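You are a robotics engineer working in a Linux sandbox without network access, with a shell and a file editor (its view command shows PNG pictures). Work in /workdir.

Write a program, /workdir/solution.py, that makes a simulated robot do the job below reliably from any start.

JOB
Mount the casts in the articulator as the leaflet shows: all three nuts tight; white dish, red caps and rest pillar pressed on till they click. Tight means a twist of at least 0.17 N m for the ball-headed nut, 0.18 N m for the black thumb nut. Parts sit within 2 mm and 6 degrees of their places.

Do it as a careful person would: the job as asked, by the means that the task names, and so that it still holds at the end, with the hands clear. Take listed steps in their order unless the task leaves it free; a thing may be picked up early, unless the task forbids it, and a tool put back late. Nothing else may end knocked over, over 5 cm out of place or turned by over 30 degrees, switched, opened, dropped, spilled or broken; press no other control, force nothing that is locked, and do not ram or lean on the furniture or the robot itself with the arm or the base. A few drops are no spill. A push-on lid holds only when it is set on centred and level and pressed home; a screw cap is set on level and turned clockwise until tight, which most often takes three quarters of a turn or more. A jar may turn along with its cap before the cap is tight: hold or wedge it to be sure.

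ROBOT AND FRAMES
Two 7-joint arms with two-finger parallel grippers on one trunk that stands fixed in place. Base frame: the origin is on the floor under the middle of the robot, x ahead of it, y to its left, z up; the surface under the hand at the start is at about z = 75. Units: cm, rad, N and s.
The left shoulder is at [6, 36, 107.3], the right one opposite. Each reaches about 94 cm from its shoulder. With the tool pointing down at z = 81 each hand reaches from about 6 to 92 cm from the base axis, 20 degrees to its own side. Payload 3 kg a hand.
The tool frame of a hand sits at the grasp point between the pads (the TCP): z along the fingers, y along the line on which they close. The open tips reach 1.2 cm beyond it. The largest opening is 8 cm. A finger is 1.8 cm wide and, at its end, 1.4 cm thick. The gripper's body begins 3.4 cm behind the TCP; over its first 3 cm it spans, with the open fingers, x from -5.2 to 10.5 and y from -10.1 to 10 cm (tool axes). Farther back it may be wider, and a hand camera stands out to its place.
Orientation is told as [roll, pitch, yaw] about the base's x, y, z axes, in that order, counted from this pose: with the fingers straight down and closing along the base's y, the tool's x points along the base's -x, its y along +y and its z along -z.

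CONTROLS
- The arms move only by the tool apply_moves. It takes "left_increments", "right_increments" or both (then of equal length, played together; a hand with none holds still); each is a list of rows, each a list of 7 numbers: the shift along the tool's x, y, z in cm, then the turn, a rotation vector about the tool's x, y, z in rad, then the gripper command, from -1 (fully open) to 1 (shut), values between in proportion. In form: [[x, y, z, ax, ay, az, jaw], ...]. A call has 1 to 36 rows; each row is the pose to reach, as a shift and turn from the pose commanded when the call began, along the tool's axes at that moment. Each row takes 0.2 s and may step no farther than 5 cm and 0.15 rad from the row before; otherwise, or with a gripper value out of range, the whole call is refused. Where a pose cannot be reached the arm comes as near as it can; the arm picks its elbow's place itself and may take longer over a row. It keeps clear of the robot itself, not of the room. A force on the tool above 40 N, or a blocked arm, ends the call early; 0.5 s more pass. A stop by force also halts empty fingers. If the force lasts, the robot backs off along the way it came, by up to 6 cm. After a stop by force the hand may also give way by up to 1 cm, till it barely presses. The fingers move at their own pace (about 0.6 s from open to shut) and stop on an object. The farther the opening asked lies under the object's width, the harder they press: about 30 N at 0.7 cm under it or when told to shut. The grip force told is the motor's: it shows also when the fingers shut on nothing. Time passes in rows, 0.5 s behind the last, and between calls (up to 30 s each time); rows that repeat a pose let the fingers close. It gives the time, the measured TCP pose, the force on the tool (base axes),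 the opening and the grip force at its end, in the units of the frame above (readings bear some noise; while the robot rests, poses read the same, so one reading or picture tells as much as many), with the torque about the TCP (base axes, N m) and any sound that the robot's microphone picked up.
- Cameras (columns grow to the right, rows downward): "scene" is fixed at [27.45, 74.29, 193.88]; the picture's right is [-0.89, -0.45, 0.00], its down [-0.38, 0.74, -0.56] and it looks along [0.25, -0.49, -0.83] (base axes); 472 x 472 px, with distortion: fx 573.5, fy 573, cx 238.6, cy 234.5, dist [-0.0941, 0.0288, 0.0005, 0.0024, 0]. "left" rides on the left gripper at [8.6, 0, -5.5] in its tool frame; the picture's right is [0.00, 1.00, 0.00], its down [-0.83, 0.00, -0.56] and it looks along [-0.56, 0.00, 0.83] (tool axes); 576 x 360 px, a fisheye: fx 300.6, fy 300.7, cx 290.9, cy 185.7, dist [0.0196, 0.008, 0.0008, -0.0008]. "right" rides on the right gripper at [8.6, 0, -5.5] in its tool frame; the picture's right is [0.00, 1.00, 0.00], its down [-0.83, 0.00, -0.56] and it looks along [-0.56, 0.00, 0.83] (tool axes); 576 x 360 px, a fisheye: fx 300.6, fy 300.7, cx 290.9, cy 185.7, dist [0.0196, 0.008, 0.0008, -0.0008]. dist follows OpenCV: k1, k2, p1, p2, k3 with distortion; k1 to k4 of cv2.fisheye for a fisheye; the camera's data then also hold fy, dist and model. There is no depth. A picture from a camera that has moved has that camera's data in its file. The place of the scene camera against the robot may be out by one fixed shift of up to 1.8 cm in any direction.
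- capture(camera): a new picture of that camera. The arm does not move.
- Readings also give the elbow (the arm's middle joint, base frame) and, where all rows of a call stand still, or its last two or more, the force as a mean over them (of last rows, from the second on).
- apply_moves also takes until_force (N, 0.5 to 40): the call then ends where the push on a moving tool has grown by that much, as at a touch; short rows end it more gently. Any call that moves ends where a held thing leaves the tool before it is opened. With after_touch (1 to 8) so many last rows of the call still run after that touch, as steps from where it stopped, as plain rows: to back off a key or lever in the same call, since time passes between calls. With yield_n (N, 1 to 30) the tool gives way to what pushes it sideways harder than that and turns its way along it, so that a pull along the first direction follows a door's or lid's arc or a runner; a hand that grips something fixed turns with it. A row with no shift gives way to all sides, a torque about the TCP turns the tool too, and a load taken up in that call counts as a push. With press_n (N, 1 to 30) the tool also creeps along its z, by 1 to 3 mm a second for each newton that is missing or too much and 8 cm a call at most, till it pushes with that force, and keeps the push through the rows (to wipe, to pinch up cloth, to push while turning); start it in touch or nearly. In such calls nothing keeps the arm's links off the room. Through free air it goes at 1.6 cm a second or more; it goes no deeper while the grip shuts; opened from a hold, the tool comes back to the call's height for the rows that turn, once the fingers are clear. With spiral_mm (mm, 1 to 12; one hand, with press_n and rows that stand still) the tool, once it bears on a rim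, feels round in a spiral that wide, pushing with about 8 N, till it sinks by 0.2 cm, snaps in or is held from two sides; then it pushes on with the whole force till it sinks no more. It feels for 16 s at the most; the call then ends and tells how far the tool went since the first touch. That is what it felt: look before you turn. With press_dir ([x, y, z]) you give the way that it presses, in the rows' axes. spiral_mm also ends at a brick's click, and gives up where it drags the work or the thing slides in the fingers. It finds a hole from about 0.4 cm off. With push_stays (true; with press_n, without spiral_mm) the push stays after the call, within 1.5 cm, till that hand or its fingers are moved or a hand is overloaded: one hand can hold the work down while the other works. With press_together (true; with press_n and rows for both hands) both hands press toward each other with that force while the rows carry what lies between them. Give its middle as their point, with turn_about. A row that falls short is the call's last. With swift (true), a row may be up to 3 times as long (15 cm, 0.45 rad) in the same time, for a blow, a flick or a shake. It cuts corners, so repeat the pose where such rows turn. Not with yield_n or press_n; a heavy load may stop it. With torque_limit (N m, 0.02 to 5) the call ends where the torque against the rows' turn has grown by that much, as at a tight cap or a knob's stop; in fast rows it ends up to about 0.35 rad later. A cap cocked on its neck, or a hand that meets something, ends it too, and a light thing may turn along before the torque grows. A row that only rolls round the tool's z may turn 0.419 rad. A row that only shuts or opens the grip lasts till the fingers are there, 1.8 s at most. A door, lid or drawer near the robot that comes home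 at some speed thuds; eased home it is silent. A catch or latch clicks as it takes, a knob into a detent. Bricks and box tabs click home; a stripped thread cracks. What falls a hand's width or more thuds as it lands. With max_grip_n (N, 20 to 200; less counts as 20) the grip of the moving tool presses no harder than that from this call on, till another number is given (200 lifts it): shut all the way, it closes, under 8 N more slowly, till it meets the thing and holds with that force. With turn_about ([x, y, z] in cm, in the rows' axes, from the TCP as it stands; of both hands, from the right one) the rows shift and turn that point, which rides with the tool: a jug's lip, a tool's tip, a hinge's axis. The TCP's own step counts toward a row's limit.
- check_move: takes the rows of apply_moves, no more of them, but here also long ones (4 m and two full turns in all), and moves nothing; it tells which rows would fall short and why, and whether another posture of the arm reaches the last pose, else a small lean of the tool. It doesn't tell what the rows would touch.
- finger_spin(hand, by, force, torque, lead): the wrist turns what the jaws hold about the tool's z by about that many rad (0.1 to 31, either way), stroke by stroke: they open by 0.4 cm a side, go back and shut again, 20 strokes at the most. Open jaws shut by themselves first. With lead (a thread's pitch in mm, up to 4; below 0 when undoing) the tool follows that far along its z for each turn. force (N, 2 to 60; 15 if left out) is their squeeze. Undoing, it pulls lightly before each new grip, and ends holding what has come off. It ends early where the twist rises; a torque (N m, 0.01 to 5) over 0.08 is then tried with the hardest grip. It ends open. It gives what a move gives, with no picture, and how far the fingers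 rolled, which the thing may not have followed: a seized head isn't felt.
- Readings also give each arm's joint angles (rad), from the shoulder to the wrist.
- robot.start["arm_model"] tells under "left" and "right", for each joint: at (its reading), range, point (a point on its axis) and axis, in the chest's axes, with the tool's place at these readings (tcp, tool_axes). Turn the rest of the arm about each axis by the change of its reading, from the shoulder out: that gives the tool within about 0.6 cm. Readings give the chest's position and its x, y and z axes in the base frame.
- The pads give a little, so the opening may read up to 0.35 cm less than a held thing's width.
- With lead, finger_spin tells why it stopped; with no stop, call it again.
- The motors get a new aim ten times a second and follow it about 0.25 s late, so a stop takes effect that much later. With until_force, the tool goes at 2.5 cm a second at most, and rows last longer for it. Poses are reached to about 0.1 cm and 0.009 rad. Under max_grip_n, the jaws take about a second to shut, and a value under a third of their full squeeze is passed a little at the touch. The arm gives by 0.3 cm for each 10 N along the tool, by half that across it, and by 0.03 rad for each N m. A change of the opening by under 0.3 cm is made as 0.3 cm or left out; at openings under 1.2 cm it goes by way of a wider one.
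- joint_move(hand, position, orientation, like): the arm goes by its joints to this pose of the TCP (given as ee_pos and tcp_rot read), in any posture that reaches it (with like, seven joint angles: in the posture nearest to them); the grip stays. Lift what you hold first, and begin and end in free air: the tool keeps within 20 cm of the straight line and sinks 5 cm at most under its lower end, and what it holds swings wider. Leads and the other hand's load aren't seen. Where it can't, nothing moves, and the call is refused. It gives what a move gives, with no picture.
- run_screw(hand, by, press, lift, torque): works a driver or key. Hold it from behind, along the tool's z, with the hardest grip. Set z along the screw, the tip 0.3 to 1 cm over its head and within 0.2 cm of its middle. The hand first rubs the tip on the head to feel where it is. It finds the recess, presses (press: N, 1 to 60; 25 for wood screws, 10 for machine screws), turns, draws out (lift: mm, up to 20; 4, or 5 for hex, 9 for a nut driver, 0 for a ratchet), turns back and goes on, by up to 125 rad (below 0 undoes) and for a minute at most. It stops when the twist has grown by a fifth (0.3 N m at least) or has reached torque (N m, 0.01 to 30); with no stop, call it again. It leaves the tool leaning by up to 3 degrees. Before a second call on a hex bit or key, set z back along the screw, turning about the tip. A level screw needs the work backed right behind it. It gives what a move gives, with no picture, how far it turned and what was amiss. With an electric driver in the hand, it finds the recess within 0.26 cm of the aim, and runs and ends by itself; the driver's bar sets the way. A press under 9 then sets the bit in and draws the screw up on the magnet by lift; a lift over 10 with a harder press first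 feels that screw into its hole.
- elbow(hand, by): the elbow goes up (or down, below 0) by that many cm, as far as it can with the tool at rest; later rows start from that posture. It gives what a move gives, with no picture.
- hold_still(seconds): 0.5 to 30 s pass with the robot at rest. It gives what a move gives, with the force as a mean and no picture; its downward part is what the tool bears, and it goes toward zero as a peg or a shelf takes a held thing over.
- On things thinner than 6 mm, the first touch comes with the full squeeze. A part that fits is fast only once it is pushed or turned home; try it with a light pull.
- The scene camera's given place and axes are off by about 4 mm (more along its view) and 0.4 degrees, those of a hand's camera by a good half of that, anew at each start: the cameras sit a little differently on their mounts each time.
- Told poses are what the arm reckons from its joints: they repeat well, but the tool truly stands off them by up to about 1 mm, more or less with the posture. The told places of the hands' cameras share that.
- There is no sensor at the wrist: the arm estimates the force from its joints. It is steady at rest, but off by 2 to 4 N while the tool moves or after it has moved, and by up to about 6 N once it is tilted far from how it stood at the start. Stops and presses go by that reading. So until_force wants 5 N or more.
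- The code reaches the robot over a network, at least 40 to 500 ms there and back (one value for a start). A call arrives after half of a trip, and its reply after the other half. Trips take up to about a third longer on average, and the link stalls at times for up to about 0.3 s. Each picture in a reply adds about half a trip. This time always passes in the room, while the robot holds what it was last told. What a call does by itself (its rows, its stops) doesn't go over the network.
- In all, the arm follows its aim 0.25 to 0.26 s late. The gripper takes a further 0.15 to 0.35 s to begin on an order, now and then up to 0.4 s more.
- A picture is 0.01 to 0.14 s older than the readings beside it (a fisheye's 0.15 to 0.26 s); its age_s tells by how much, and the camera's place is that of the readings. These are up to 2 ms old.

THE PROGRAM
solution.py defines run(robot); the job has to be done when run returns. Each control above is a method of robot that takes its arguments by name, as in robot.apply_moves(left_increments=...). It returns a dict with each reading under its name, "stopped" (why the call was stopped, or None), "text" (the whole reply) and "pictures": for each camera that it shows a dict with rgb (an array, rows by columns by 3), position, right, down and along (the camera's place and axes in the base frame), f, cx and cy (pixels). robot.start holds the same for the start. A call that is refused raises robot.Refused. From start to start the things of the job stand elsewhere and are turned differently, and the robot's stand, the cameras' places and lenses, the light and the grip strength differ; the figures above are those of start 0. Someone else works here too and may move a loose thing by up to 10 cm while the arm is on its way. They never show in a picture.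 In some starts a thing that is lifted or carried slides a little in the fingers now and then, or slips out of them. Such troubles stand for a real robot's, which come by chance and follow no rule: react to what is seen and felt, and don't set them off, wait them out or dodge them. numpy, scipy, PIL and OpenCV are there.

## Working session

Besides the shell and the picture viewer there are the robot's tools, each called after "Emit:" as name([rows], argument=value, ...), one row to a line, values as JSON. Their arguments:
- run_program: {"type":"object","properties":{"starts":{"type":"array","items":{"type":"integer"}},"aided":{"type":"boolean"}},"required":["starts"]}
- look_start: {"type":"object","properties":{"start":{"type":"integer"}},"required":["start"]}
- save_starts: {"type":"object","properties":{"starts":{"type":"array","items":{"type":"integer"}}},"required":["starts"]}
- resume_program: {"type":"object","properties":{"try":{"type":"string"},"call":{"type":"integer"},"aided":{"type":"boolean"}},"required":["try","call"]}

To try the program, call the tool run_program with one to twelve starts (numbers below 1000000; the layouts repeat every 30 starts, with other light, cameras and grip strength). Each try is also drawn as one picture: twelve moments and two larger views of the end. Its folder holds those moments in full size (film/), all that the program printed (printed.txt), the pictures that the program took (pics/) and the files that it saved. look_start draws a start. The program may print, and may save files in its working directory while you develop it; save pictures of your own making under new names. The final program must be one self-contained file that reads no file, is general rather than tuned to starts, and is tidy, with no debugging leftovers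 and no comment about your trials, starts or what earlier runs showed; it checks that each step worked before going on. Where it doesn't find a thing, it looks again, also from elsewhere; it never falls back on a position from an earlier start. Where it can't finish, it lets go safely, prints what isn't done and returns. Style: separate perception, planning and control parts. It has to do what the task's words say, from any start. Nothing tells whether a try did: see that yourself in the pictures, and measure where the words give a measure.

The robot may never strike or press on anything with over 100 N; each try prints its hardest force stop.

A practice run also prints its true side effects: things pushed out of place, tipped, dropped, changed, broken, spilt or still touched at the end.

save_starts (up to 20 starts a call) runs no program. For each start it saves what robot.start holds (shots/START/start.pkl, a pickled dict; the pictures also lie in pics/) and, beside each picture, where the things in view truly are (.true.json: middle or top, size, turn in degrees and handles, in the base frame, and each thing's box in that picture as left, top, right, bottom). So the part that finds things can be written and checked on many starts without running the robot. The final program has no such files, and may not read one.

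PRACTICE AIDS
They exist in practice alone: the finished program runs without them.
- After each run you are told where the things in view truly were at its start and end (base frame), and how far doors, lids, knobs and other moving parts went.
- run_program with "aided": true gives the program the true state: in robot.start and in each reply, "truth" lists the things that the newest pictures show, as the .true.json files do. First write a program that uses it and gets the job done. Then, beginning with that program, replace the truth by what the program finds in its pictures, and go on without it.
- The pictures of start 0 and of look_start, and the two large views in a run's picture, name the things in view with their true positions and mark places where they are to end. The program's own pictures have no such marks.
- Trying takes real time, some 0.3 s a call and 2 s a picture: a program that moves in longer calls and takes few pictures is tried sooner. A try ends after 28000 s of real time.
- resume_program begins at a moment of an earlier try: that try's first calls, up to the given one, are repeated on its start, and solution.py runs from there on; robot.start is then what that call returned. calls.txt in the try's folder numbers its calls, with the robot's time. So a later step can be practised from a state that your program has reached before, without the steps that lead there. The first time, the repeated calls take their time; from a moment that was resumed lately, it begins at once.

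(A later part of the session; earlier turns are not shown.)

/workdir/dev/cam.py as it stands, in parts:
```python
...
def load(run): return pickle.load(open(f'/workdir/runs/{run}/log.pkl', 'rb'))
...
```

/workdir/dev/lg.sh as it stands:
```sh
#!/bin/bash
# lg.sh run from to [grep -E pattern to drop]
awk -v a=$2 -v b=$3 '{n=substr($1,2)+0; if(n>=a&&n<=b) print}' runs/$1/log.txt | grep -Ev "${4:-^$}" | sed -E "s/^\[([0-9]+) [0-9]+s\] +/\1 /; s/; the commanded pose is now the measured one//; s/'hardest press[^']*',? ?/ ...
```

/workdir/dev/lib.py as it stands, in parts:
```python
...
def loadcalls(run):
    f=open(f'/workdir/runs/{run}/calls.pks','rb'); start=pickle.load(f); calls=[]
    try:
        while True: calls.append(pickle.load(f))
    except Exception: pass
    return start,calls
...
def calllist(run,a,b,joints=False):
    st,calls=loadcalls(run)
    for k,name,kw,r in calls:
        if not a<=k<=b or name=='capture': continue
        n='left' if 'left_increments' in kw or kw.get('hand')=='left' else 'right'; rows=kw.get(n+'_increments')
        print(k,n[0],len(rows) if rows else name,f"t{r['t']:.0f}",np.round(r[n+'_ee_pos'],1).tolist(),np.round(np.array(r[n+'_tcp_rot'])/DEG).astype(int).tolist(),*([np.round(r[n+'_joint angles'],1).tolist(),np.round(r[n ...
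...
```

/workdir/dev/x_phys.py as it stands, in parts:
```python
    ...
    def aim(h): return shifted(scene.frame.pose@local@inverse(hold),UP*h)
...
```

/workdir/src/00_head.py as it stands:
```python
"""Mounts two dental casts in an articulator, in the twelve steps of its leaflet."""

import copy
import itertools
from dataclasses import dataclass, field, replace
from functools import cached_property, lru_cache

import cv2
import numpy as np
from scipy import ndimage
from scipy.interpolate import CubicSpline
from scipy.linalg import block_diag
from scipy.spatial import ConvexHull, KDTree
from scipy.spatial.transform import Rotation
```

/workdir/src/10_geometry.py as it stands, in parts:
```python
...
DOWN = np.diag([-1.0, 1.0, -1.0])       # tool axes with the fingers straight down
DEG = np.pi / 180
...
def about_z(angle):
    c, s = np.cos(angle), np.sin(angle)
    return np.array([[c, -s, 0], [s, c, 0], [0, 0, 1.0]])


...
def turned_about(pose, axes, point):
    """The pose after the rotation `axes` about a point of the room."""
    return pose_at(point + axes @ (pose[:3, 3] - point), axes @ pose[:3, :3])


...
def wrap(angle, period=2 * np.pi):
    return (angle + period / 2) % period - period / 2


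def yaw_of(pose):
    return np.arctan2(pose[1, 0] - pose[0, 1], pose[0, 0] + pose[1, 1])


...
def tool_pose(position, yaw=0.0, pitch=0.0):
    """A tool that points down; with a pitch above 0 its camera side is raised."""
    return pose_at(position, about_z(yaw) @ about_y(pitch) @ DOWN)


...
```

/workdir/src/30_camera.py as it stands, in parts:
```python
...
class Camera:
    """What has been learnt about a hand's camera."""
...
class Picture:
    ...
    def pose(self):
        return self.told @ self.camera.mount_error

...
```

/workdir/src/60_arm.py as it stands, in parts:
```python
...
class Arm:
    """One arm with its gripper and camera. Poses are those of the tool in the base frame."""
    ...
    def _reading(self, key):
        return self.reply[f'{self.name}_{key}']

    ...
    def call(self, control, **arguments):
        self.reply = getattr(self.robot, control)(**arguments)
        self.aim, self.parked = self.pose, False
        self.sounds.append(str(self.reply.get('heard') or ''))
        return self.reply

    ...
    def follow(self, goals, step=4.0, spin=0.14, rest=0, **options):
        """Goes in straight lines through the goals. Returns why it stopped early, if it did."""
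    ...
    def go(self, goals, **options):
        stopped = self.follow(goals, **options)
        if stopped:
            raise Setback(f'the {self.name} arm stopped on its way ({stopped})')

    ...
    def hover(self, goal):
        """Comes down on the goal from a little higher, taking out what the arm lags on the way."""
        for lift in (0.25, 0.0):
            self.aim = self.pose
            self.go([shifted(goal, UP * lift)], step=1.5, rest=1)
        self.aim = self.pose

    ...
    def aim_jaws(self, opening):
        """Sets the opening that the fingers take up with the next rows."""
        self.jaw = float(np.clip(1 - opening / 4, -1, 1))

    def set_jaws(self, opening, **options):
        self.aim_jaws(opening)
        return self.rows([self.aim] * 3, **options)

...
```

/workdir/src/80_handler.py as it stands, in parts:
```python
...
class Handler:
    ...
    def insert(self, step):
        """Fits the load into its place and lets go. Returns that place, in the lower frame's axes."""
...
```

```bash
cd /workdir; for r in 22 24 1 26; do echo "--- $r"; grep -E " mounted " runs/012_start$r/log.txt | sed -E 's/^\[([0-9]+) [0-9]+s\] +mounted/\1/; s/, /,/g' | cut -c1-150 | head -24; done; grep -E "finger_spin|==" runs/012_start22/log.txt | cut -c1-60 | tr '\n' ';'
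```

```text
--- 22
64 0.80 n197 g0.1 [-0.01 -6.19 1.62 y-60.0 t0.2] meant [0.00 -6.20 1.60 y-60.0 t0.0] [([0.01,-6.23,2.3],113.0,0)]
90 0.54 n117 g-0.1 [-4.58 5.52 1.64 y89.4 t0.4] meant [-4.60 5.60 1.70 y90.0 t0.0] [([-4.55,5.63,6.07],-3.0,0)]
111 0.59 n118 g-0.1 [4.63 5.54 1.65 y90.0 t0.3] meant [4.60 5.60 1.70 y90.0 t0.0] [([4.64,5.69,6.07],-3.0,0)]
132 0.74 n172 g-0.0 [0.02 5.60 8.53 y-0.2 t0.1] meant [0.00 5.60 8.60 y0.0 t0.0] [([-0.02,5.67,9.05],-94.0,0)]
157 0.65 n145 g1.6 [-4.51 5.66 9.81 y105.0 t1.0] meant [-4.58 5.56 9.40 y105.0 t0.0] [([-4.59,5.7,11.42],-48.0,0)]
161 0.63 n265 g0.5 [-4.58 5.66 9.87 y105.0 t1.0] meant [-4.58 5.56 9.40 y105.0 t0.0] [([-4.63,5.78,11.53],-48.0,0)]
201 0.67 n143 g0.7 [-4.64 5.64 9.51 y-135.0 t0.1] meant [-4.58 5.56 9.40 y-135.0 t0.0] [([-4.6,5.76,10.87],-169.0,0)]
247 0.68 n143 g0.2 [4.64 5.59 9.45 y150.0 t0.6] meant [4.60 5.53 9.40 y150.0 t0.0] [([4.68,5.61,10.86],6.0,0)]
269 0.67 n177 g-0.1 [-0.04 0.02 1.58 y91.1 t0.2] meant [0.00 0.00 1.60 y90.0 t0.0] [([-0.06,0.18,2.48],101.0,0)]
290 0.69 n132 g0.1 [-0.02 -0.04 2.71 y-0.6 t0.2] meant [-0.04 0.01 2.60 y0.0 t0.0] [([-0.03,-0.15,4.45],-81.0,0)]
311 0.70 n236 g-0.1 [-0.02 -0.47 5.88 y-0.6 t0.4] meant [-0.01 -0.47 5.95 y0.0 t0.0] [([-0.03,-0.32,6.45],-80.0,0)]
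333 0.64 n287 g-0.2 [0.01 0.03 6.53 y0.2 t1.1] meant [0.02 0.01 6.70 y0.0 t0.0] [([-0.01,-0.3,8.7],-79.0,0)]
354 0.64 n200 g-0.4 [0.03 -0.05 10.20 y89.0 t0.5] meant [-0.01 -0.12 10.40 y90.0 t0.0] [([0.0,-0.07,11.72],9.0,0)]
379 0.77 n349 g-0.0 [-0.03 -0.05 11.31 y0.2 t0.3] meant [0.00 0.00 11.40 y0.0 t0.0] [([-0.05,-0.33,12.35],-80.0,0)]
401 0.58 n143 g0.1 [0.07 -6.49 2.75 y0.0 t2.3] meant [0.02 -6.29 2.60 y0.0 t0.0] [([-0.04,-6.29,9.1],-12.0,2)]
430 0.81 n113 g-0.5 [0.01 -0.05 12.34 y150.0 t0.5] meant [-0.00 -0.08 12.40 y150.0 t0.0] [([-0.02,-0.05,12.98],113.0,0)]
454 0.69 n84 g-0.5 [-4.60 5.48 12.33 y-30.0 t1.5] meant [-4.64 5.52 12.40 y-30.0 t0.0] [([-4.58,5.55,13.1],170.0,0)]
477 0.63 n68 g-0.5 [4.59 5.53 12.34 y0.0 t1.2] meant [4.62 5.53 12.40 y0.0 t0.0] []
--- 24
63 0.79 n197 g0.2 [-0.01 -6.21 1.62 y30.0 t0.2] meant [0.00 -6.20 1.60 y30.0 t0.0] [([0.04,-6.24,2.21],-33.0,0)]
84 0.62 n118 g-0.1 [-4.57 5.57 1.64 y90.3 t0.1] meant [-4.60 5.60 1.70 y90.0 t0.0] [([-4.5,5.59,6.01],4.0,0)]
105 0.62 n117 g-0.0 [4.66 5.54 1.66 y0.8 t0.3] meant [4.60 5.60 1.70 y0.0 t0.0] [([4.75,5.58,6.02],-86.0,0)]
126 0.77 n174 g0.1 [-0.07 5.58 8.72 y-0.2 t1.0] meant [0.00 5.60 8.60 y0.0 t0.0] [([0.03,5.52,9.01],-87.0,0)]
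171 0.71 n143 g0.2 [-4.58 5.58 9.44 y30.0 t0.3] meant [-4.58 5.54 9.40 y30.0 t0.0] [([-4.57,5.6,10.79],-128.0,0)]
--- 1
63 0.77 n197 g0.3 [-0.00 -6.19 1.64 y105.0 t0.3] meant [0.00 -6.20 1.60 y105.0 t0.0] [([-0.02,-6.28,2.35],24.0,0)]
84 0.64 n118 g-0.1 [-4.57 5.50 1.58 y-179.9 t1.0] meant [-4.60 5.60 1.70 y180.0 t0.0] [([-4.6,5.51,6.03],99.0,0)]
105 0.60 n117 g-0.1 [4.63 5.53 1.64 y89.9 t0.7] meant [4.60 5.60 1.70 y90.0 t0.0] [([4.59,5.55,6.07],9.0,0)]
126 0.79 n172 g-0.1 [0.15 5.55 8.54 y-0.3 t0.4] meant [0.00 5.60 8.60 y0.0 t0.0] [([0.08,5.49,9.01],-82.0,0)]
151 0.42 n134 g-0.1 [-4.59 5.69 9.33 y135.1 t4.5] meant [-4.57 5.62 9.40 y135.0 t0.0] [([-4.5,5.53,11.45],85.0,0)]
181 0.67 n142 g0.2 [4.66 5.58 9.44 y60.0 t0.4] meant [4.62 5.56 9.40 y60.0 t0.0] [([4.67,5.57,10.79],65.0,0)]
203 0.70 n177 g-0.1 [0.03 0.02 1.56 y88.9 t0.3] meant [0.00 0.00 1.60 y90.0 t0.0] [([0.06,-0.11,2.45],-173.0,0)]
260 0.70 n134 g0.1 [0.07 -0.02 2.68 y-0.1 t0.2] meant [0.02 0.02 2.60 y0.0 t0.0] [([0.12,-0.34,4.43],-82.0,0)]
281 0.72 n236 g-0.1 [0.11 -0.42 5.86 y0.2 t0.6] meant [0.06 -0.44 5.95 y0.0 t0.0] [([0.09,-0.49,6.43],-82.0,0)]
302 0.62 n297 g-0.2 [0.15 0.05 6.48 y-0.9 t0.4] meant [0.10 0.03 6.70 y0.0 t0.0] [([0.11,-0.27,8.74],-82.0,0)]
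323 0.65 n189 g-0.5 [0.14 0.08 10.20 y90.4 t0.4] meant [0.12 -0.06 10.40 y90.0 t0.0] [([0.14,0.01,11.73],98.0,0)]
345 0.78 n359 g-0.0 [0.02 0.06 11.24 y0.1 t0.6] meant [0.00 0.00 11.40 y0.0 t0.0] [([0.05,-0.25,12.26],-82.0,0)]
366 0.69 n139 g0.1 [-0.02 -5.85 2.79 y180.0 t1.7] meant [0.05 -6.21 2.60 y180.0 t0.0] [([0.05,-6.2,9.13],-98.0,0)]
--- 26
152 0.63 n198 g0.0 [-0.02 -6.18 1.61 y105.0 t0.7] meant [0.00 -6.20 1.60 y105.0 t0.0] [([0.1,-6.13,2.34],120.0,0)]
173 0.58 n126 g0.0 [-4.60 5.63 1.72 y89.0 t0.7] meant [-4.60 5.60 1.70 y90.0 t0.0] [([-4.6,5.62,6.08],-3.0,0)]
194 0.60 n117 g-0.1 [4.65 5.43 1.63 y89.3 t1.3] meant [4.60 5.60 1.70 y90.0 t0.0] [([4.7,5.65,6.04],-3.0,0)]
215 0.68 n171 g0.0 [0.01 5.61 8.70 y-0.3 t0.8] meant [0.00 5.60 8.60 y0.0 t0.0] [([0.16,5.6,9.04],-93.0,0)]
240 0.35 n141 g0.3 [-4.80 5.67 9.37 y120.0 t1.5] meant [-4.61 5.61 9.40 y120.0 t0.0] [([-4.57,5.63,11.52],-127.0,0)]
272 0.69 n143 g-0.2 [4.54 5.65 9.40 y60.0 t0.2] meant [4.59 5.53 9.40 y60.0 t0.0] [([4.6,5.63,10.83],126.0,0)]
294 0.67 n177 g-0.1 [0.00 0.05 1.57 y89.6 t0.2] meant [0.00 0.00 1.60 y90.0 t0.0] [([-0.03,0.12,2.5],-96.0,0)]
315 0.75 n125 g0.1 [0.05 0.02 2.70 y-0.1 t0.2] meant [0.01 0.03 2.60 y0.0 t0.0] [([0.09,-0.18,4.47],-96.0,0)]
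336 0.69 n237 g-0.1 [0.06 -0.42 5.87 y0.2 t0.3] meant [0.05 -0.39 5.95 y0.0 t0.0] [([0.09,-0.37,6.43],-96.0,0)]
357 0.60 n287 g-0.2 [0.01 0.12 6.52 y0.0 t0.9] meant [0.02 0.06 6.70 y0.0 t0.0] [([0.03,-0.17,8.74],-97.0,0)]
378 0.68 n194 g-0.4 [0.01 -0.00 10.17 y91.6 t0.6] meant [-0.02 -0.03 10.40 y90.0 t0.0] [([-0.02,-0.03,11.75],82.0,0)]
400 0.77 n350 g-0.0 [-0.01 0.01 11.24 y-0.3 t0.8] meant [0.00 0.00 11.40 y0.0 t0.0] [([-0.03,-0.24,12.34],-96.0,1)]
422 0.56 n143 g-0.0 [-0.04 -6.45 2.56 y180.0 t1.7] meant [-0.02 -6.26 2.60 y180.0 t0.0] [([-0.01,-6.03,9.16],164.0,2)]
[40 111s] == 0 white dish t 70.8;[64 169s] == 1 post t 109.1;[90 226s] == 2 post t 151.9;[111 272s] == 3 brace t 183.6;[132 318s] == 4 ball-headed nut t 213.9;[155 477s]   finger_spin the grip shut on nothing 5.76 [-4.0;[195 642s]   finger_spin None 12.57 [-4.54 5.53 10.98 y-0.3 ;[197 751s]   finger_spin None 12.57 [-4.53 5.50 10.92 y-0.1 ;[199 818s]   finger_spin the twist at the wrist rose to the ;[201 822s] == 5 ball-headed nut t 511.6;[241 1013s]   finger_spin None 12.57 [4.75 5.59 10.98 y154.0;[243 1107s]   finger_spin None 12.57 [4.63 5.58 10.88 y153.8;[245 1207s]   finger_spin the twist at the wrist rose to the;[247 1211s] == 6 blue plate t 738.2;[269 1265s] == 7 yellow cast t 774.7;[290 1313s] == 8 wax bite t 802.9;[311 1360s] == 9 blue cast t 834.7;[333 1417s] == 10 orange plate t 869.7;[354 1465s] == 11 upper frame t 896.7;[379 1541s] == 12 pin t 938.2;[401 1687s] == 13 thumb nut t 990.6;[424 2008s]   finger_spin None 12.06 [-0.00 -0.03 13.77 y-12;[426 2193s]   finger_spin None 12.57 [0.02 -0.04 13.78 y139.;[428 2364s]   finger_spin the twist at the wrist rose to the;[430 2367s] == 14 red cap t 1206.0;[454 2460s] == 15 red cap t 1241.4;[477 2532s] == 16 rest pillar t 1278.5;
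```

```bash
cd /workdir; ls runs/012_start22; python3 - <<'E'
import sys; sys.path.insert(0,'dev')
from lib import *
for run in ['008_start3%d'%k for k in range(6)]+['012_start22','012_start24','012_start1','012_start26']:
    try: st,calls=loadcalls(run)
    except Exception as e:
        st,c=pickle.load(open(f'runs/{run}/calls.pkl','rb')); calls=[(k+1,*x) for k,x in enumerate(c)]
    el=[r['right_elbow'][1] for k,n,kw,r in calls[:30] if 'right_elbow' in r]
    hp=[(k,r.get('hardest press of base, trunk or arm so far')) for k,n,kw,r in calls if r.get('hardest press of base, trunk or arm so far')]
    print(run,min(el),hp[:1])
E
```

```text
calls.pks
calls.txt
film
film.png
log.txt
pics
printed.txt
solution.py
state0.pkl
state1.pkl
state10.pkl
state11.pkl
state12.pkl
state13.pkl
state14.pkl
state15.pkl
state16.pkl
state2.pkl
state3.pkl
state4.pkl
state5.pkl
state6.pkl
state7.pkl
state8.pkl
state9.pkl
008_start30 -38.8 []
008_start31 -37.8 []
008_start32 -39.21 []
008_start33 -38.6 []
008_start34 -38.6 []
008_start35 -37.5 []
012_start22 -37.0 [(66, '37 N')]
012_start24 -35.79 []
012_start1 -36.31 []
012_start26 -36.51 []
```

```bash
cd /workdir; W=170 dev/lg.sh 012_start1 203 245 'hover|plan'; python3 - <<'E'
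import sys; sys.path.insert(0,'dev')
from lib import *
calllist('012_start1',211,219); calllist('012_start1',228,236)
E
```

```text
203 frame 0.66 seen 0.52 [0.02,0.02,-0.01] [0.1,-0.1,0.1] [52.70 -11.73 74.95 y-81.9 t0.1]
203 mounted 0.70 n177 g-0.1 [0.03 0.02 1.56 y88.9 t0.3] meant [0.00 0.00 1.60 y90 t0] [([0.06,-0.11,2.45],-173,0)]
203 == 7 yellow cast t 519.0
207 find yellow cast 0.8s 0.56 [46.01 12.13 75.80 y-89 t0] mid [45.71,12.13,77.65] 0.44 [([45.6,12.1,77.6],-89,0)]
209 recheck 0.39 [45.71,12.14,77.65] [46.01 12.15 75.80 y-89 t0.1]
212 lower False [0.03,0.02,-0.04] [-0.2,-0.1,-0.1]  [-0.1,-1.2,0]
215 STOP row 5: the held thing left the tool [49.05 3.72 82.00 y-3.2 t172.4]
215 !! SETBACK Setback('the left arm stopped on its way (row 5: the held thing left the tool)')
221 find yellow cast 0.7s 0.55 [47.43 8.43 75.82 y-103.3 t0] mid [47.14,8.5,77.67] 4.94 [([47.1,8.5,77.6],-104,0)]
225 find yellow cast 0.8s 0.55 [47.48 8.45 75.80 y-103.4 t0.1] mid [47.19,8.53,77.65] 0.06 [([47.1,8.5,77.6],-104,0)]
227 recheck 0.48 [47.2,8.53,77.65] [47.49 8.45 75.80 y-103.3 t0.1]
230 lower False [0.03,0.02,-0.07] [-0.1,0.1,0.2]  [-0.7,0.3,0.4]
233 STOP row 5: the held thing left the tool [50.30 -0.32 82.56 y-1 t172]
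233 !! SETBACK Setback('the left arm stopped on its way (row 5: the held thing left the tool)')
239 find yellow cast 0.8s 0.59 [48.76 5.38 75.80 y-113.3 t0] mid [48.49,5.5,77.65] 5.82 [([48.4,5.5,77.6],-114,0)]
243 find yellow cast 0.8s 0.55 [48.75 5.35 75.80 y-113.4 t0.1] mid [48.48,5.47,77.65] 0.03 [([48.4,5.5,77.6],-114,0)]
245 recheck 0.49 [48.48,5.49,77.67] [48.76 5.37 75.82 y-113.3 t0.1]
211 l 2 t532 [46.6, 12.1, 81.5] [0, -8, 1] [1.8, 2.3, 1.1] 7.59 
212 l 7 t534 [46.6, 12.2, 78.3] [0, -8, 1] [-0.1, -1.2, 0.0] 7.59 
213 l 3 t536 [46.6, 12.2, 78.2] [0, -8, 1] [-0.7, -0.9, 0.6] 5.75 
214 l 2 t537 [46.6, 12.2, 79.7] [0, -8, 1] [0.1, 0.1, -1.4] 5.75 
215 l 13 t538 [49.0, 3.7, 82.0] [0, -8, 4] [-0.2, -0.6, 1.4] 0.0 row 5 (left hand): the held thing left the tool; 
216 l 3 t540 [49.0, 3.7, 82.0] [0, -8, 4] [-0.2, -0.6, 1.3] 6.7 
217 l 1 t541 [49.0, 3.8, 84.9] [0, -8, 4] [-0.4, -1.3, 0.3] 6.7 
218 l 14 t545 [47.9, 4.6, 86.2] [0, 0, -75] [1.3, 1.6, 1.2] 7.99 
228 l 2 t560 [48.1, 8.3, 81.7] [0, -7, -14] [0.1, -0.4, -0.1] 7.59 
229 l 2 t561 [48.1, 8.3, 81.4] [0, -7, -13] [-0.4, -0.4, 0.9] 7.59 
230 l 7 t563 [48.1, 8.3, 78.2] [0, -7, -13] [-0.7, 0.3, 0.4] 7.59 
231 l 3 t565 [48.1, 8.4, 78.2] [0, -8, -13] [1.1, 0.2, -0.4] 5.75 
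232 l 2 t566 [48.2, 8.4, 79.9] [0, -8, -13] [1.2, 0.4, -1.0] 5.83 
233 l 11 t568 [50.3, -0.3, 82.6] [0, -8, -4] [0.8, 0.8, -0.6] 0.0 row 5 (left hand): the held thing left the tool; 
234 l 3 t570 [50.3, -0.4, 82.6] [0, -8, -4] [0.2, 0.8, -0.7] 6.67 
235 l 1 t570 [50.4, -0.3, 85.6] [0, -8, -4] [0.7, -0.9, 0.3] 6.67 
236 l 13 t574 [49.2, 0.6, 86.2] [0, 0, -75] [0.9, -0.4, 1.3] 7.97 
```

```bash
cd /workdir; cat > dev/x_back.py <<'E'
def run(robot):
    st = robot.start
    name = min(('left', 'right'), key=lambda n: st[n + '_ee_pos'][2])
    arm = Arm.__new__(Arm); arm.robot, arm.name, arm.reply, arm.sounds, arm.camera = robot, name, st, [], Camera()
    arm.aim = arm.pose; arm.aim_jaws(arm.opening); open_ = arm.opening
    here = arm.pose[:3, 3]
    def truth(tag):
        r = robot.capture(camera='scene'); T = r['truth']
        r2 = robot.capture(camera=name); T = T + [t for t in r2['truth'] if t['name'] not in [u['name'] for u in T]]
        f = [t for t in T if t['name'].startswith('lower')][0]
        print(tag, 'frame', f['yaw'], ' '.join(f"{t['name'][:9]}:{wrap(t['yaw'] - f['yaw'], 360 if 'nut' in t['name'] else 90):.0f}/{t['centre'][2]}" for t in T if np.hypot(*np.subtract(t['centre'], here)[:2]) < 7.5 and t is not f and t['name'][:5] not in ('white', 'incis')))
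    def back(deg):
        arm.set_jaws(0.0, max_grip_n=20); m0 = arm._reading('moment')[2]; y0 = yaw_of(arm.pose[:3, :3] @ DOWN.T)
        arm.follow([turned_about(arm.aim, about_z(deg * DEG), arm.aim[:3, 3])], spin=0.02, rest=3); m1 = arm._reading('moment')[2]
        y1 = yaw_of(arm.pose[:3, :3] @ DOWN.T)
        arm.set_jaws(open_); truth(f'back {deg} ({wrap(y1 - y0) / DEG:.1f}) m {m0} {m1} {arm._reading("moment")[2]}')
    def spin(torque):
        r = arm.call('finger_spin', hand=name, by=1.0, force=20, torque=torque, lead=0.05); arm.aim_jaws(arm.opening)
        truth(f'spin {torque} rolled {r.get("fingers rolled")} {(r["stopped"] or "")[-12:]} {r.get("heard")}')
    truth('start')
    back(5); spin(0.18); back(3); back(3); back(3); back(3); spin(0.18); spin(0.24); spin(0.3); back(5); spin(0.4); spin(0.55); spin(0.8); spin(1.2)
E
cat src/00_head.py src/10_geometry.py src/20_parts.py src/30_camera.py src/50_kinematics.py src/60_arm.py dev/x_back.py > solution.py; python3 -m py_compile solution.py; sed -n '167,171p' runs/012_start24/calls.txt | cut -c1-150;  sed -n '427,430p' runs/012_start22/calls.txt | cut -c1-150
```

```text
167 429.4 s finger_spin
168 430.6 s apply_moves
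169 481.6 s finger_spin
170 483.2 s apply_moves
171 483.5 s capture
427 1153.8 s apply_moves
428 1204.7 s finger_spin
429 1206.0 s apply_moves
430 1206.0 s capture
```

Emit:
resume_program(try="012_start24", call=169, aided=true)

```text
start 24: the program ran to its end; ended at 638 s after 56 calls; force stops 0; side effects: none; picture: runs/013_start24/film.png
truly, at the start (base frame, cm): lower articulator frame middle [51.8, -2.4, 76.5], turned -87.0 degrees; square post middle [54.7, 34.4, 80.2], turned -86.0 degrees; square post middle [55.1, 27.9, 80.2], turned -86.0 degrees; cross brace middle [55.7, 19.9, 77.0], turned -86.0 degrees; blue mounting plate middle [71.4, 38.4, 75.8], turned 87.0 degrees; yellow mounted cast middle [45.6, 24.7, 77.6], turned -86.0 degrees; red wax bite middle [37.8, 11.9, 76.3], turned 85.0 degrees; blue mounted cast middle [27.7, 11.0, 77.6], turned -90.0 degrees; orange mounting plate middle [37.9, -3.8, 76.4], turned -174.0 degrees; upper articulator frame middle [50.9, -19.7, 77.2], turned 112.0 degrees; incisal pin middle [57.5, -40.5, 82.1], turned -90.0 degrees; ball-headed nut middle [32.3, -33.4, 77.2], turned -145.0 degrees; ball-headed nut middle [41.6, -44.8, 77.2], turned -5.0 degrees; black thumb nut middle [36.6, -12.3, 75.6], turned -37.0 degrees; white incisal dish middle [31.4, 4.5, 75.7], turned -84.0 degrees; red joint cap middle [33.8, -25.3, 76.5], turned -169.0 degrees
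truly, at the end (base frame, cm): lower articulator frame middle [51.5, -2.5, 76.5], turned -87.0 degrees; square post middle [57.5, -6.8, 81.0], turned -89.0 degrees; square post middle [57.1, 2.3, 81.0], turned -1.0 degrees; cross brace middle [57.4, -2.2, 84.0], turned -87.0 degrees; blue mounting plate middle [71.4, 38.4, 75.8], turned 87.0 degrees; yellow mounted cast middle [45.6, 24.7, 77.6], turned -86.0 degrees; red wax bite middle [37.8, 11.9, 76.3], turned 85.0 degrees; blue mounted cast middle [27.7, 11.0, 77.6], turned -90.0 degrees; orange mounting plate middle [37.9, -3.8, 76.4], turned -174.0 degrees; upper articulator frame middle [50.9, -19.7, 77.2], turned 112.0 degrees; incisal pin middle [57.5, -40.5, 82.1], turned -90.0 degrees; ball-headed nut middle [57.1, 2.3, 85.8], turned -129.0 degrees; ball-headed nut middle [41.6, -44.8, 77.2], turned -5.0 degrees; black thumb nut middle [36.6, -12.3, 75.6], turned -37.0 degrees; white incisal dish middle [45.5, -2.8, 77.3], turned -34.0 degrees; red joint cap middle [33.8, -25.3, 76.5], turned -169.0 degrees
start frame -87.0 square po:-5/81.0 cross bra:0/84.0 ball-head:-41/85.8
back 5 (4.9) m -0.01 -0.06 0.02 frame -87.0 square po:-4/81.0 cross bra:0/84.0 ball-head:-41/85.8
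spin 0.18 rolled 0.035 ue asked for None frame -87.0 square po:-5/81.0 cross bra:0/84.0 ball-head:-42/85.8
back 3 (3.2) m 0.28 0.16 0.18 frame -87.0 square po:-5/81.0 cross bra:0/84.0 ball-head:-41/85.8
back 3 (2.7) m 0.19 0.06 0.17 frame -87.0 square po:-4/81.0 cross bra:0/84.0 ball-head:-41/85.8
back 3 (2.7) m 0.18 0.02 0.06 frame -87.0 square po:-4/81.0 cross bra:0/84.0 ball-head:-41/85.8
back 3 (2.9) m 0.01 0.12 0.22 frame -87.0 square po:-4/81.0 cross bra:0/84.0 ball-head:-41/85.8
spin 0.18 rolled 0.192 ue asked for None frame -87.0 square po:-5/81.0 cross bra:0/84.0 ball-head:-41/85.8
spin 0.24 rolled 0.995  None frame -87.0 square po:-5/81.0 cross bra:-1/84.0 ball-head:-42/85.8
spin 0.3 rolled 0.995  None frame -87.0 square po:-5/81.0 cross bra:-1/84.0 ball-head:-42/85.8
back 5 (4.7) m -0.01 -0.14 0.03 frame -87.0 square po:-4/81.0 cross bra:0/84.0 ball-head:-41/85.8
spin 0.4 rolled 0.995  None frame -87.0 square po:-5/81.0 cross bra:-1/84.0 ball-head:-42/85.8
spin 0.55 rolled 0.995  None frame -87.0 square po:-5/81.0 cross bra:0/84.0 ball-head:-42/85.8
spin 0.8 rolled 0.995  None frame -87.0 square po:-4/81.0 cross bra:0/84.0 ball-head:-42/85.8
spin 1.2 rolled 0.995  None frame -87.0 square po:-4/81.0 cross bra:0/84.0 ball-head:-42/85.8
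```

Emit:
resume_program(try="012_start22", call=428, aided=true)

```text
start 22: the program ran to its end; ended at 1341 s after 56 calls; force stops 1, the hardest at 43 N; side effects: none; picture: runs/014_start22/film.png
truly, at the start (base frame, cm): lower articulator frame middle [54.2, 3.5, 76.5], turned -93.0 degrees; square post middle [60.8, 36.6, 80.2], turned -89.0 degrees; square post middle [60.9, 30.1, 80.2], turned -89.0 degrees; cross brace middle [61.0, 22.1, 77.0], turned -89.0 degrees; blue mounting plate middle [54.5, 48.3, 75.8], turned 87.0 degrees; yellow mounted cast middle [51.2, 27.4, 77.6], turned -89.0 degrees; red wax bite middle [35.5, 33.1, 76.3], turned 171.0 degrees; blue mounted cast middle [36.5, 11.2, 77.5], turned -31.0 degrees; orange mounting plate middle [50.2, 20.0, 77.2], turned -15.0 degrees; upper articulator frame middle [45.0, -15.6, 76.8], turned 113.0 degrees; incisal pin middle [61.0, -35.4, 82.1], turned -93.0 degrees; ball-headed nut middle [31.7, -5.2, 76.4], turned 83.0 degrees; ball-headed nut middle [82.0, -27.4, 76.4], turned -128.0 degrees; black thumb nut middle [38.3, -39.7, 76.2], turned 57.0 degrees; white incisal dish middle [50.9, -45.5, 75.7], turned 177.0 degrees; red joint cap middle [65.9, -15.0, 76.5], turned -164.0 degrees
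truly, at the end (base frame, cm): lower articulator frame middle [59.3, 3.8, 76.5], turned -80.0 degrees; square post middle [65.8, 0.2, 81.0], turned 6.0 degrees; square post middle [64.3, 9.3, 81.0], turned 96.0 degrees; cross brace middle [65.0, 4.8, 84.0], turned -80.0 degrees; blue mounting plate middle [59.5, 3.8, 77.4], turned 99.0 degrees; yellow mounted cast middle [59.3, 3.8, 79.4], turned -83.0 degrees; red wax bite middle [59.0, 3.8, 81.4], turned -85.0 degrees; blue mounted cast middle [59.3, 3.9, 83.7], turned -86.0 degrees; orange mounting plate middle [59.5, 3.9, 86.7], turned 2.0 degrees; upper articulator frame middle [59.3, 3.9, 87.3], turned -81.0 degrees; incisal pin middle [53.4, 2.8, 84.1], turned -12.0 degrees; ball-headed nut middle [64.2, 9.3, 85.8], turned -169.0 degrees; ball-headed nut middle [65.8, 0.2, 85.8], turned 7.0 degrees; black thumb nut middle [59.5, 3.9, 87.9], turned 103.0 degrees; white incisal dish middle [53.4, 2.7, 77.3], turned 127.0 degrees; red joint cap middle [66.0, -14.9, 76.5], turned -165.0 degrees
 mo:-2/79.4 red wax b:-3/81.4 blue moun:-5/83.7 orange mo:-6/86.7 upper art:1/87.3 ball-head:-89/85.8 ball-head:87/85.8 black thu:-161/87.9
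back 3 (3.0) m 0.31 0.12 0.29 frame -80.0 square po:-4/81.0 square po:-4/81.0 cross bra:0/84.0 blue moun:-1/77.4 yellow mo:-2/79.4 red wax b:-3/81.4 blue moun:-5/83.7 orange mo:-6/86.7 upper art:1/87.3 ball-head:-89/85.8 ball-head:87/85.8 black thu:-158/87.9
spin 0.18 rolled 0.035 ue asked for None frame -80.0 square po:-4/81.0 square po:-4/81.0 cross bra:0/84.0 blue moun:-1/77.4 yellow mo:-2/79.4 red wax b:-4/81.4 blue moun:-6/83.7 orange mo:-6/86.7 upper art:1/87.3 ball-head:-89/85.8 ball-head:87/85.8 black thu:-164/87.9
spin 0.24 rolled 0.035 ue asked for None frame -80.0 square po:-4/81.0 square po:-4/81.0 cross bra:0/84.0 blue moun:-1/77.4 yellow mo:-2/79.4 red wax b:-4/81.4 blue moun:-6/83.7 orange mo:-7/86.7 upper art:1/87.3 ball-head:-89/85.8 ball-head:87/85.8 black thu:-169/87.9
spin 0.3 rolled 0.035 ue asked for None frame -80.0 square po:-4/81.0 square po:-4/81.0 cross bra:0/84.0 blue moun:-1/77.4 yellow mo:-3/79.4 red wax b:-4/81.4 blue moun:-6/83.7 orange mo:-7/86.7 upper art:1/87.3 ball-head:-89/85.8 ball-head:87/85.8 black thu:-174/87.9
back 5 (4.8) m 0.18 0.12 0.21 frame -80.0 square po:-4/81.0 square po:-4/81.0 cross bra:0/84.0 blue moun:-1/77.4 yellow mo:-3/79.4 red wax b:-4/81.4 blue moun:-6/83.7 orange mo:-6/86.7 upper art:1/87.3 ball-head:-89/85.8 ball-head:87/85.8 black thu:-173/87.9
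spin 0.4 rolled 0.995  None frame -80.0 square po:-4/81.0 square po:-4/81.0 cross bra:0/84.0 blue moun:-1/77.4 yellow mo:-3/79.4 red wax b:-4/81.4 blue moun:-6/83.7 orange mo:-8/86.7 upper art:-1/87.3 ball-head:-89/85.8 ball-head:87/85.8 black thu:-175/87.9
spin 0.55 rolled 0.995  None frame -80.0 square po:-4/81.0 square po:-4/81.0 cross bra:0/84.0 blue moun:-1/77.4 yellow mo:-3/79.4 red wax b:-4/81.4 blue moun:-6/83.7 orange mo:-8/86.7 upper art:-1/87.3 ball-head:-89/85.8 ball-head:87/85.8 black thu:-176/87.9
spin 0.8 rolled 0.995  None frame -80.0 square po:-4/81.0 square po:-4/81.0 cross bra:0/84.0 blue moun:-1/77.4 yellow mo:-3/79.4 red wax b:-4/81.4 blue moun:-6/83.7 orange mo:-8/86.7 upper art:-1/87.3 ball-head:-89/85.8 ball-head:87/85.8 black thu:-176/87.9
spin 1.2 rolled 0.995  None frame -80.0 square po:-4/81.0 square po:-4/81.0 cross bra:0/84.0 blue moun:-1/77.4 yellow mo:-3/79.4 red wax b:-5/81.4 blue moun:-6/83.7 orange mo:-8/86.7 upper art:-1/87.3 ball-head:-89/85.8 ball-head:87/85.8 black thu:-177/87.9
```

```bash
cd /workdir; cat runs/014_start22/printed.txt | sed -E 's/square po:[^ ]* //g; s/ball-head:[^ ]* //g; s/cross bra:[^ ]* //; s/\/[0-9.]+//g; s/blue moun/b/g; s/yellow mo/y/; s/red wax b/w/; s/orange mo/o/; s/upper art/u/; s/black thu/NUT/' | cut -c1-200
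```

```text
start frame -80.0 b:-1 y:-2 w:-3 b:-5 o:-6 u:1 NUT:-167
back 5 (4.8) m 0.29 0.12 0.27 frame -80.0 b:-1 y:-2 w:-3 b:-5 o:-6 u:1 NUT:-163
spin 0.18 rolled 0.035 ue asked for None frame -80.0 b:-1 y:-2 w:-3 b:-5 o:-6 u:1 NUT:-168
back 3 (2.3) m 0.28 0.09 0.33 frame -80.0 b:-1 y:-2 w:-3 b:-5 o:-6 u:1 NUT:-166
back 3 (2.5) m 0.32 0.07 0.35 frame -80.0 b:-1 y:-2 w:-3 b:-5 o:-6 u:1 NUT:-164
back 3 (2.7) m 0.34 0.11 0.31 frame -80.0 b:-1 y:-2 w:-3 b:-5 o:-6 u:1 NUT:-161
back 3 (3.0) m 0.31 0.12 0.29 frame -80.0 b:-1 y:-2 w:-3 b:-5 o:-6 u:1 NUT:-158
spin 0.18 rolled 0.035 ue asked for None frame -80.0 b:-1 y:-2 w:-4 b:-6 o:-6 u:1 NUT:-164
spin 0.24 rolled 0.035 ue asked for None frame -80.0 b:-1 y:-2 w:-4 b:-6 o:-7 u:1 NUT:-169
spin 0.3 rolled 0.035 ue asked for None frame -80.0 b:-1 y:-3 w:-4 b:-6 o:-7 u:1 NUT:-174
back 5 (4.8) m 0.18 0.12 0.21 frame -80.0 b:-1 y:-3 w:-4 b:-6 o:-6 u:1 NUT:-173
spin 0.4 rolled 0.995  None frame -80.0 b:-1 y:-3 w:-4 b:-6 o:-8 u:-1 NUT:-175
spin 0.55 rolled 0.995  None frame -80.0 b:-1 y:-3 w:-4 b:-6 o:-8 u:-1 NUT:-176
spin 0.8 rolled 0.995  None frame -80.0 b:-1 y:-3 w:-4 b:-6 o:-8 u:-1 NUT:-176
spin 1.2 rolled 0.995  None frame -80.0 b:-1 y:-3 w:-5 b:-6 o:-8 u:-1 NUT:-177
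```

```bash
cd /workdir; python3 - <<'E'
import sys; sys.path.insert(0,'dev')
from lib import *
def show(run,a,b):
    st,calls=loadcalls(run); last=None
    for k,name,kw,r in calls:
        if a<=k<=b:
            T=r.get('truth') or []
            s=' '.join(f"{t['name'][:8]}:{t['yaw']:.0f}/{t['centre'][2]}" for t in T if t['name'][:5] in('lower','orang','upper','black') or t['name'].startswith('blue mounted'))
            if s!=last: print(run[-2:],k,name[:6],s)
            last=s
show('012_start22',401,431); show('012_start1',376,400); show('012_start26',432,452)
E
```

```text
22 401 captur lower ar:-80/76.5 blue mou:-79/83.7 orange m:10/86.7 upper ar:-80/87.3 black th:57/76.2
22 411 apply_ lower ar:-80/76.5 blue mou:-79/83.7 orange m:10/86.7 upper ar:-80/87.3 black th:55/76.2
22 412 apply_ lower ar:-80/76.5 blue mou:-79/83.7 orange m:10/86.7 upper ar:-80/87.3 black th:55/77.6
22 413 apply_ lower ar:-80/76.5 blue mou:-79/83.7 orange m:10/86.7 upper ar:-80/87.3 black th:135/92.8
22 415 apply_ lower ar:-80/76.5 blue mou:-79/83.7 orange m:10/86.7 upper ar:-80/87.3 black th:135/89.6
22 417 apply_ lower ar:-80/76.5 blue mou:-79/83.7 orange m:10/86.7 upper ar:-80/87.3 black th:135/89.4
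22 418 apply_ lower ar:-80/76.5 blue mou:-79/83.7 orange m:10/86.7 upper ar:-80/87.3 black th:135/89.1
22 419 apply_ lower ar:-80/76.5 blue mou:-80/83.7 orange m:10/86.7 upper ar:-80/87.3 black th:135/88.5
22 421 apply_ lower ar:-80/76.5 blue mou:-81/83.7 orange m:8/86.7 upper ar:-80/87.3 black th:-66/88.4
22 424 finger lower ar:-80/76.5 blue mou:-83/83.7 orange m:3/86.7 upper ar:-80/87.3 black th:-23/88.3
22 426 finger lower ar:-80/76.5 blue mou:-84/83.7 orange m:3/86.7 upper ar:-80/87.3 black th:-22/88.1
22 428 finger lower ar:-80/76.5 blue mou:-85/83.7 orange m:4/86.7 upper ar:-79/87.3 black th:113/87.9
t1 376 apply_ lower ar:-82/76.5 blue mou:-82/83.7 orange m:99/86.7 upper ar:-82/87.3 black th:-80/75.6
t1 381 apply_ lower ar:-82/76.5 blue mou:-82/83.7 orange m:99/86.7 upper ar:-82/87.3 black th:-80/75.7
t1 382 apply_ lower ar:-82/76.5 blue mou:-82/83.7 orange m:99/86.7 upper ar:-82/87.3 black th:-80/77.1
t1 383 apply_ lower ar:-82/76.5 blue mou:-82/83.7 orange m:99/86.7 upper ar:-82/87.3 black th:63/76.4
t1 395 apply_ lower ar:-82/76.5 blue mou:-82/83.7 orange m:99/86.7 upper ar:-82/87.3 black th:63/76.5
t1 396 apply_ lower ar:-82/76.5 blue mou:-82/83.7 orange m:99/86.7 upper ar:-82/87.3 black th:63/77.9
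t1 397 apply_ lower ar:-82/76.5 blue mou:-82/83.7 orange m:99/86.7 upper ar:-82/87.3 black th:176/92.9
t1 399 apply_ lower ar:-82/76.5 blue mou:-82/83.7 orange m:99/86.7 upper ar:-82/87.3 black th:176/89.7
26 432 apply_ lower ar:-96/76.5 blue mou:-97/83.7 orange m:84/86.7 upper ar:-96/87.3 black th:-160/76.5
26 433 apply_ lower ar:-96/76.5 blue mou:-97/83.7 orange m:84/86.7 upper ar:-96/87.3 black th:-160/78.0
26 434 apply_ lower ar:-96/76.5 blue mou:-97/83.7 orange m:84/86.7 upper ar:-96/87.3 black th:-53/92.9
26 436 apply_ lower ar:-96/76.5 blue mou:-97/83.7 orange m:84/86.7 upper ar:-96/87.3 black th:-53/89.7
26 438 apply_ lower ar:-96/76.5 blue mou:-97/83.7 orange m:84/86.7 upper ar:-96/87.3 black th:-52/89.3
26 439 apply_ lower ar:-96/76.5 blue mou:-97/83.7 orange m:84/86.7 upper ar:-96/87.3 black th:-53/89.1
26 440 apply_ lower ar:-96/76.5 blue mou:-96/83.7 orange m:83/86.7 upper ar:-96/87.3 black th:-53/88.5
26 441 apply_ lower ar:-96/76.5 blue mou:-96/83.7 orange m:84/88.5 upper ar:-96/89.0 black th:-53/90.3
26 442 apply_ lower ar:-96/76.5 blue mou:-96/83.7 orange m:84/91.0 upper ar:-95/91.5 black th:-53/92.8
26 444 apply_ lower ar:-96/76.5 blue mou:-96/83.7 orange m:84/88.1 upper ar:-95/88.6 black th:-53/89.9
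26 446 apply_ lower ar:-96/76.5 blue mou:-96/83.7 orange m:84/87.7 upper ar:-96/88.3 black th:-53/89.5
26 447 apply_ lower ar:-96/76.5 blue mou:-96/83.7 orange m:84/87.5 upper ar:-95/88.0 black th:-53/89.3
26 448 apply_ lower ar:-96/76.5 blue mou:-96/83.7 orange m:84/86.7 upper ar:-95/87.3 black th:-53/88.5
26 449 apply_ lower ar:-96/76.5 blue mou:-96/83.7 orange m:84/88.6 upper ar:-95/89.2 black th:-53/90.4
26 450 apply_ lower ar:-96/76.5 blue mou:-96/83.7 orange m:84/91.2 upper ar:-96/91.7 black th:-53/93.0
26 452 apply_ lower ar:-96/76.5 blue mou:-96/83.7 orange m:84/88.0 upper ar:-95/88.6 black th:-53/89.8
```

```bash
cd /workdir; cat > dev/x_back.py <<'E'
def run(robot):
    st = robot.start
    name = min(('left', 'right'), key=lambda n: st[n + '_ee_pos'][2])
    arm = Arm.__new__(Arm); arm.robot, arm.name, arm.reply, arm.sounds, arm.camera = robot, name, st, [], Camera()
    arm.aim = arm.pose; arm.aim_jaws(arm.opening); open_ = arm.opening
    here = arm.pose[:3, 3]; robot.capture(camera=name)
    short = {'blue mounting plate': 'bp', 'yellow mounted cast': 'y', 'red wax bite': 'w', 'blue mounted cast': 'b', 'orange mounting plate': 'o', 'upper articulator frame': 'u', 'black thumb nut': 'NUT'}
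    def truth(tag):
        T = arm.reply['truth']; f = [t for t in T if t['name'].startswith('lower')][0]
        print(tag, 'F', f['yaw'], ' '.join(f"{short[t['name']]}:{wrap(t['yaw'] - f['yaw'], 360 if 'nut' in t['name'] else 90):.0f}" + (f"/{t['centre'][2]}" if short[t['name']] == 'u' else '') for t in T if t['name'] in short), 'm', arm._reading('moment')[2])
    def spin(torque):
        r = arm.call('finger_spin', hand=name, by=1.0, force=20, torque=torque, lead=0.05); arm.aim_jaws(arm.opening)
        truth(f'spin {torque} rolled {r.get("fingers rolled")} {(r["stopped"] or "")[-12:]} {r.get("heard")}')
    def turn_by(deg):
        arm.follow([turned_about(arm.aim, about_z(deg * DEG), arm.aim[:3, 3])], spin=0.02, rest=2); truth(f' turn {deg}')
    def plate(grip, steps):
        arm.aim_jaws(6.6); arm.go([tool_pose([*here[:2], 75 + 15], 10 * DEG)], rest=1); arm.hover(tool_pose([*here[:2], 75 + 11.6], 10 * DEG)); truth('down')
        arm.set_jaws(0.0, max_grip_n=grip); truth(f'shut {arm.opening} {arm._reading("finger_force")}')
        for deg in steps: turn_by(deg)
        arm.set_jaws(6.6); truth('open')
        arm.go([tool_pose([*here[:2], 75 + 14.0], 40 * DEG)], rest=1); arm.set_jaws(4.4)
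    def loosen(deg):
        arm.set_jaws(0.0, max_grip_n=200); turn_by(deg); arm.set_jaws(4.4)
    arm.call('hold_still', seconds=0.5); truth('start')
    plate(200, [3, 3, 3]); spin(0.18); spin(0.25)
    loosen(16); plate(200, [-3, 3, 3, 3]); spin(0.1); spin(0.25)
    loosen(60); plate(200, [3, 3]); spin(0.06); spin(0.06); spin(0.25)
E
cat src/00_head.py src/10_geometry.py src/20_parts.py src/30_camera.py src/50_kinematics.py src/60_arm.py dev/x_back.py > solution.py; python3 -m py_compile solution.py
```

```text
(no output)
```

Emit:
resume_program(try="012_start22", call=428, aided=true)

```text
start 22: the program ran to its end; ended at 1368 s after 46 calls; force stops 0; side effects: none; picture: runs/015_start22/film.png
truly, at the start (base frame, cm): lower articulator frame middle [54.2, 3.5, 76.5], turned -93.0 degrees; square post middle [60.8, 36.6, 80.2], turned -89.0 degrees; square post middle [60.9, 30.1, 80.2], turned -89.0 degrees; cross brace middle [61.0, 22.1, 77.0], turned -89.0 degrees; blue mounting plate middle [54.5, 48.3, 75.8], turned 87.0 degrees; yellow mounted cast middle [51.2, 27.4, 77.6], turned -89.0 degrees; red wax bite middle [35.5, 33.1, 76.3], turned 171.0 degrees; blue mounted cast middle [36.5, 11.2, 77.5], turned -31.0 degrees; orange mounting plate middle [50.2, 20.0, 77.2], turned -15.0 degrees; upper articulator frame middle [45.0, -15.6, 76.8], turned 113.0 degrees; incisal pin middle [61.0, -35.4, 82.1], turned -93.0 degrees; ball-headed nut middle [31.7, -5.2, 76.4], turned 83.0 degrees; ball-headed nut middle [82.0, -27.4, 76.4], turned -128.0 degrees; black thumb nut middle [38.3, -39.7, 76.2], turned 57.0 degrees; white incisal dish middle [50.9, -45.5, 75.7], turned 177.0 degrees; red joint cap middle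 [65.9, -15.0, 76.5], turned -164.0 degrees
truly, at the end (base frame, cm): lower articulator frame middle [59.4, 3.8, 76.5], turned -77.0 degrees; square post middle [66.1, 0.6, 81.0], turned 9.0 degrees; square post middle [64.1, 9.6, 81.0], turned 99.0 degrees; cross brace middle [65.1, 5.1, 84.0], turned -77.0 degrees; blue mounting plate middle [59.6, 3.9, 77.4], turned 102.0 degrees; yellow mounted cast middle [59.3, 3.8, 79.4], turned -78.0 degrees; red wax bite middle [59.1, 3.8, 81.4], turned -79.0 degrees; blue mounted cast middle [59.4, 3.8, 83.7], turned -80.0 degrees; orange mounting plate middle [59.6, 3.8, 86.7], turned 10.0 degrees; upper articulator frame middle [59.4, 3.7, 87.3], turned -76.0 degrees; incisal pin middle [53.6, 2.4, 84.1], turned -11.0 degrees; ball-headed nut middle [64.1, 9.6, 85.8], turned -166.0 degrees; black thumb nut middle [59.6, 3.8, 87.9], turned 119.0 degrees; white incisal dish middle [53.6, 2.5, 77.3], turned 129.0 degrees; red joint cap middle [66.0, -14.9, 76.5], turned -165.0 degrees; red joint cap middle [72.9, -44.6, 75.7], turned -88.0 degrees
start F -80.0 bp:-1 y:-2 w:-3 b:-5 o:-6 u:1/87.3 NUT:-167 m 0.29
down F -80.0 bp:-1 y:-2 w:-3 b:-5 o:-6 u:1/87.3 NUT:-167 m 0.42
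shut 5.05 43.0 F -80.0 bp:-1 y:-2 w:-3 b:-5 o:-7 u:0/87.3 NUT:-168 m 0.4
 turn 3 F -80.0 bp:-1 y:-2 w:-3 b:-5 o:-6 u:1/87.3 NUT:-167 m -0.14
 turn 3 F -80.0 bp:0 y:-2 w:-3 b:-5 o:-6 u:2/87.3 NUT:-167 m -0.41
 turn 3 F -78.0 bp:-1 y:-2 w:-4 b:-5 o:-5 u:2/87.3 NUT:-166 m -0.45
open F -77.0 bp:-2 y:-3 w:-5 b:-6 o:-7 u:0/87.3 NUT:-168 m 0.31
spin 0.18 rolled 0.035 ue asked for None F -77.0 bp:-2 y:-4 w:-5 b:-7 o:-7 u:0/87.3 NUT:-170 m 0.2
spin 0.25 rolled 0.052 ue asked for None F -77.0 bp:-2 y:-4 w:-5 b:-7 o:-7 u:0/87.3 NUT:-172 m 0.22
 turn 16 F -77.0 bp:-2 y:-4 w:-5 b:-7 o:-7 u:1/87.3 NUT:-160 m 0.1
down F -77.0 bp:-2 y:-4 w:-5 b:-7 o:-7 u:0/87.3 NUT:-160 m 0.49
shut 5.08 43.4 F -77.0 bp:-2 y:-4 w:-5 b:-7 o:-7 u:0/87.3 NUT:-160 m 0.44
 turn -3 F -77.0 bp:-2 y:-4 w:-6 b:-8 o:-9 u:-2/87.3 NUT:-162 m 0.99
 turn 3 F -77.0 bp:-2 y:-4 w:-6 b:-7 o:-7 u:0/87.3 NUT:-160 m 0.26
 turn 3 F -77.0 bp:-2 y:-4 w:-5 b:-7 o:-6 u:1/87.3 NUT:-160 m -0.25
 turn 3 F -77.0 bp:-2 y:-4 w:-5 b:-7 o:-6 u:1/87.3 NUT:-160 m -0.12
open F -77.0 bp:-2 y:-4 w:-5 b:-7 o:-7 u:0/87.3 NUT:-160 m 0.34
spin 0.1 rolled 0.035 ue asked for None F -77.0 bp:-2 y:-4 w:-5 b:-7 o:-7 u:0/87.3 NUT:-166 m 0.19
spin 0.25 rolled 0.035 ue asked for None F -77.0 bp:-2 y:-4 w:-5 b:-7 o:-7 u:0/87.3 NUT:-167 m 0.1
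 turn 60 F -77.0 bp:-2 y:-4 w:-5 b:-6 o:-5 u:0/87.3 NUT:-108 m 0.18
down F -77.0 bp:-2 y:-4 w:-5 b:-6 o:-5 u:0/87.3 NUT:-108 m 0.26
shut 5.08 42.8 F -77.0 bp:-2 y:-3 w:-5 b:-6 o:-5 u:-1/87.3 NUT:-108 m 0.31
 turn 3 F -77.0 bp:-2 y:-3 w:-4 b:-6 o:-2 u:0/87.3 NUT:-105 m 0.24
 turn 3 F -77.0 bp:-1 y:-1 w:-2 b:-3 o:1 u:0/87.3 NUT:-102 m 0.26
open F -77.0 bp:-1 y:0 w:-1 b:-2 o:0 u:0/87.3 NUT:-103 m 0.18
spin 0.06 rolled 0.541 ue asked for None F -77.0 bp:-1 y:-1 w:-2 b:-3 o:-3 u:1/87.3 NUT:-143 m 0.29
spin 0.06 rolled 0.035 ue asked for None F -77.0 bp:-1 y:-1 w:-2 b:-3 o:-3 u:1/87.3 NUT:-148 m 0.27
spin 0.25 rolled 0.035 ue asked for None F -77.0 bp:-1 y:-1 w:-2 b:-3 o:-3 u:1/87.3 NUT:-164 m 0.22
```

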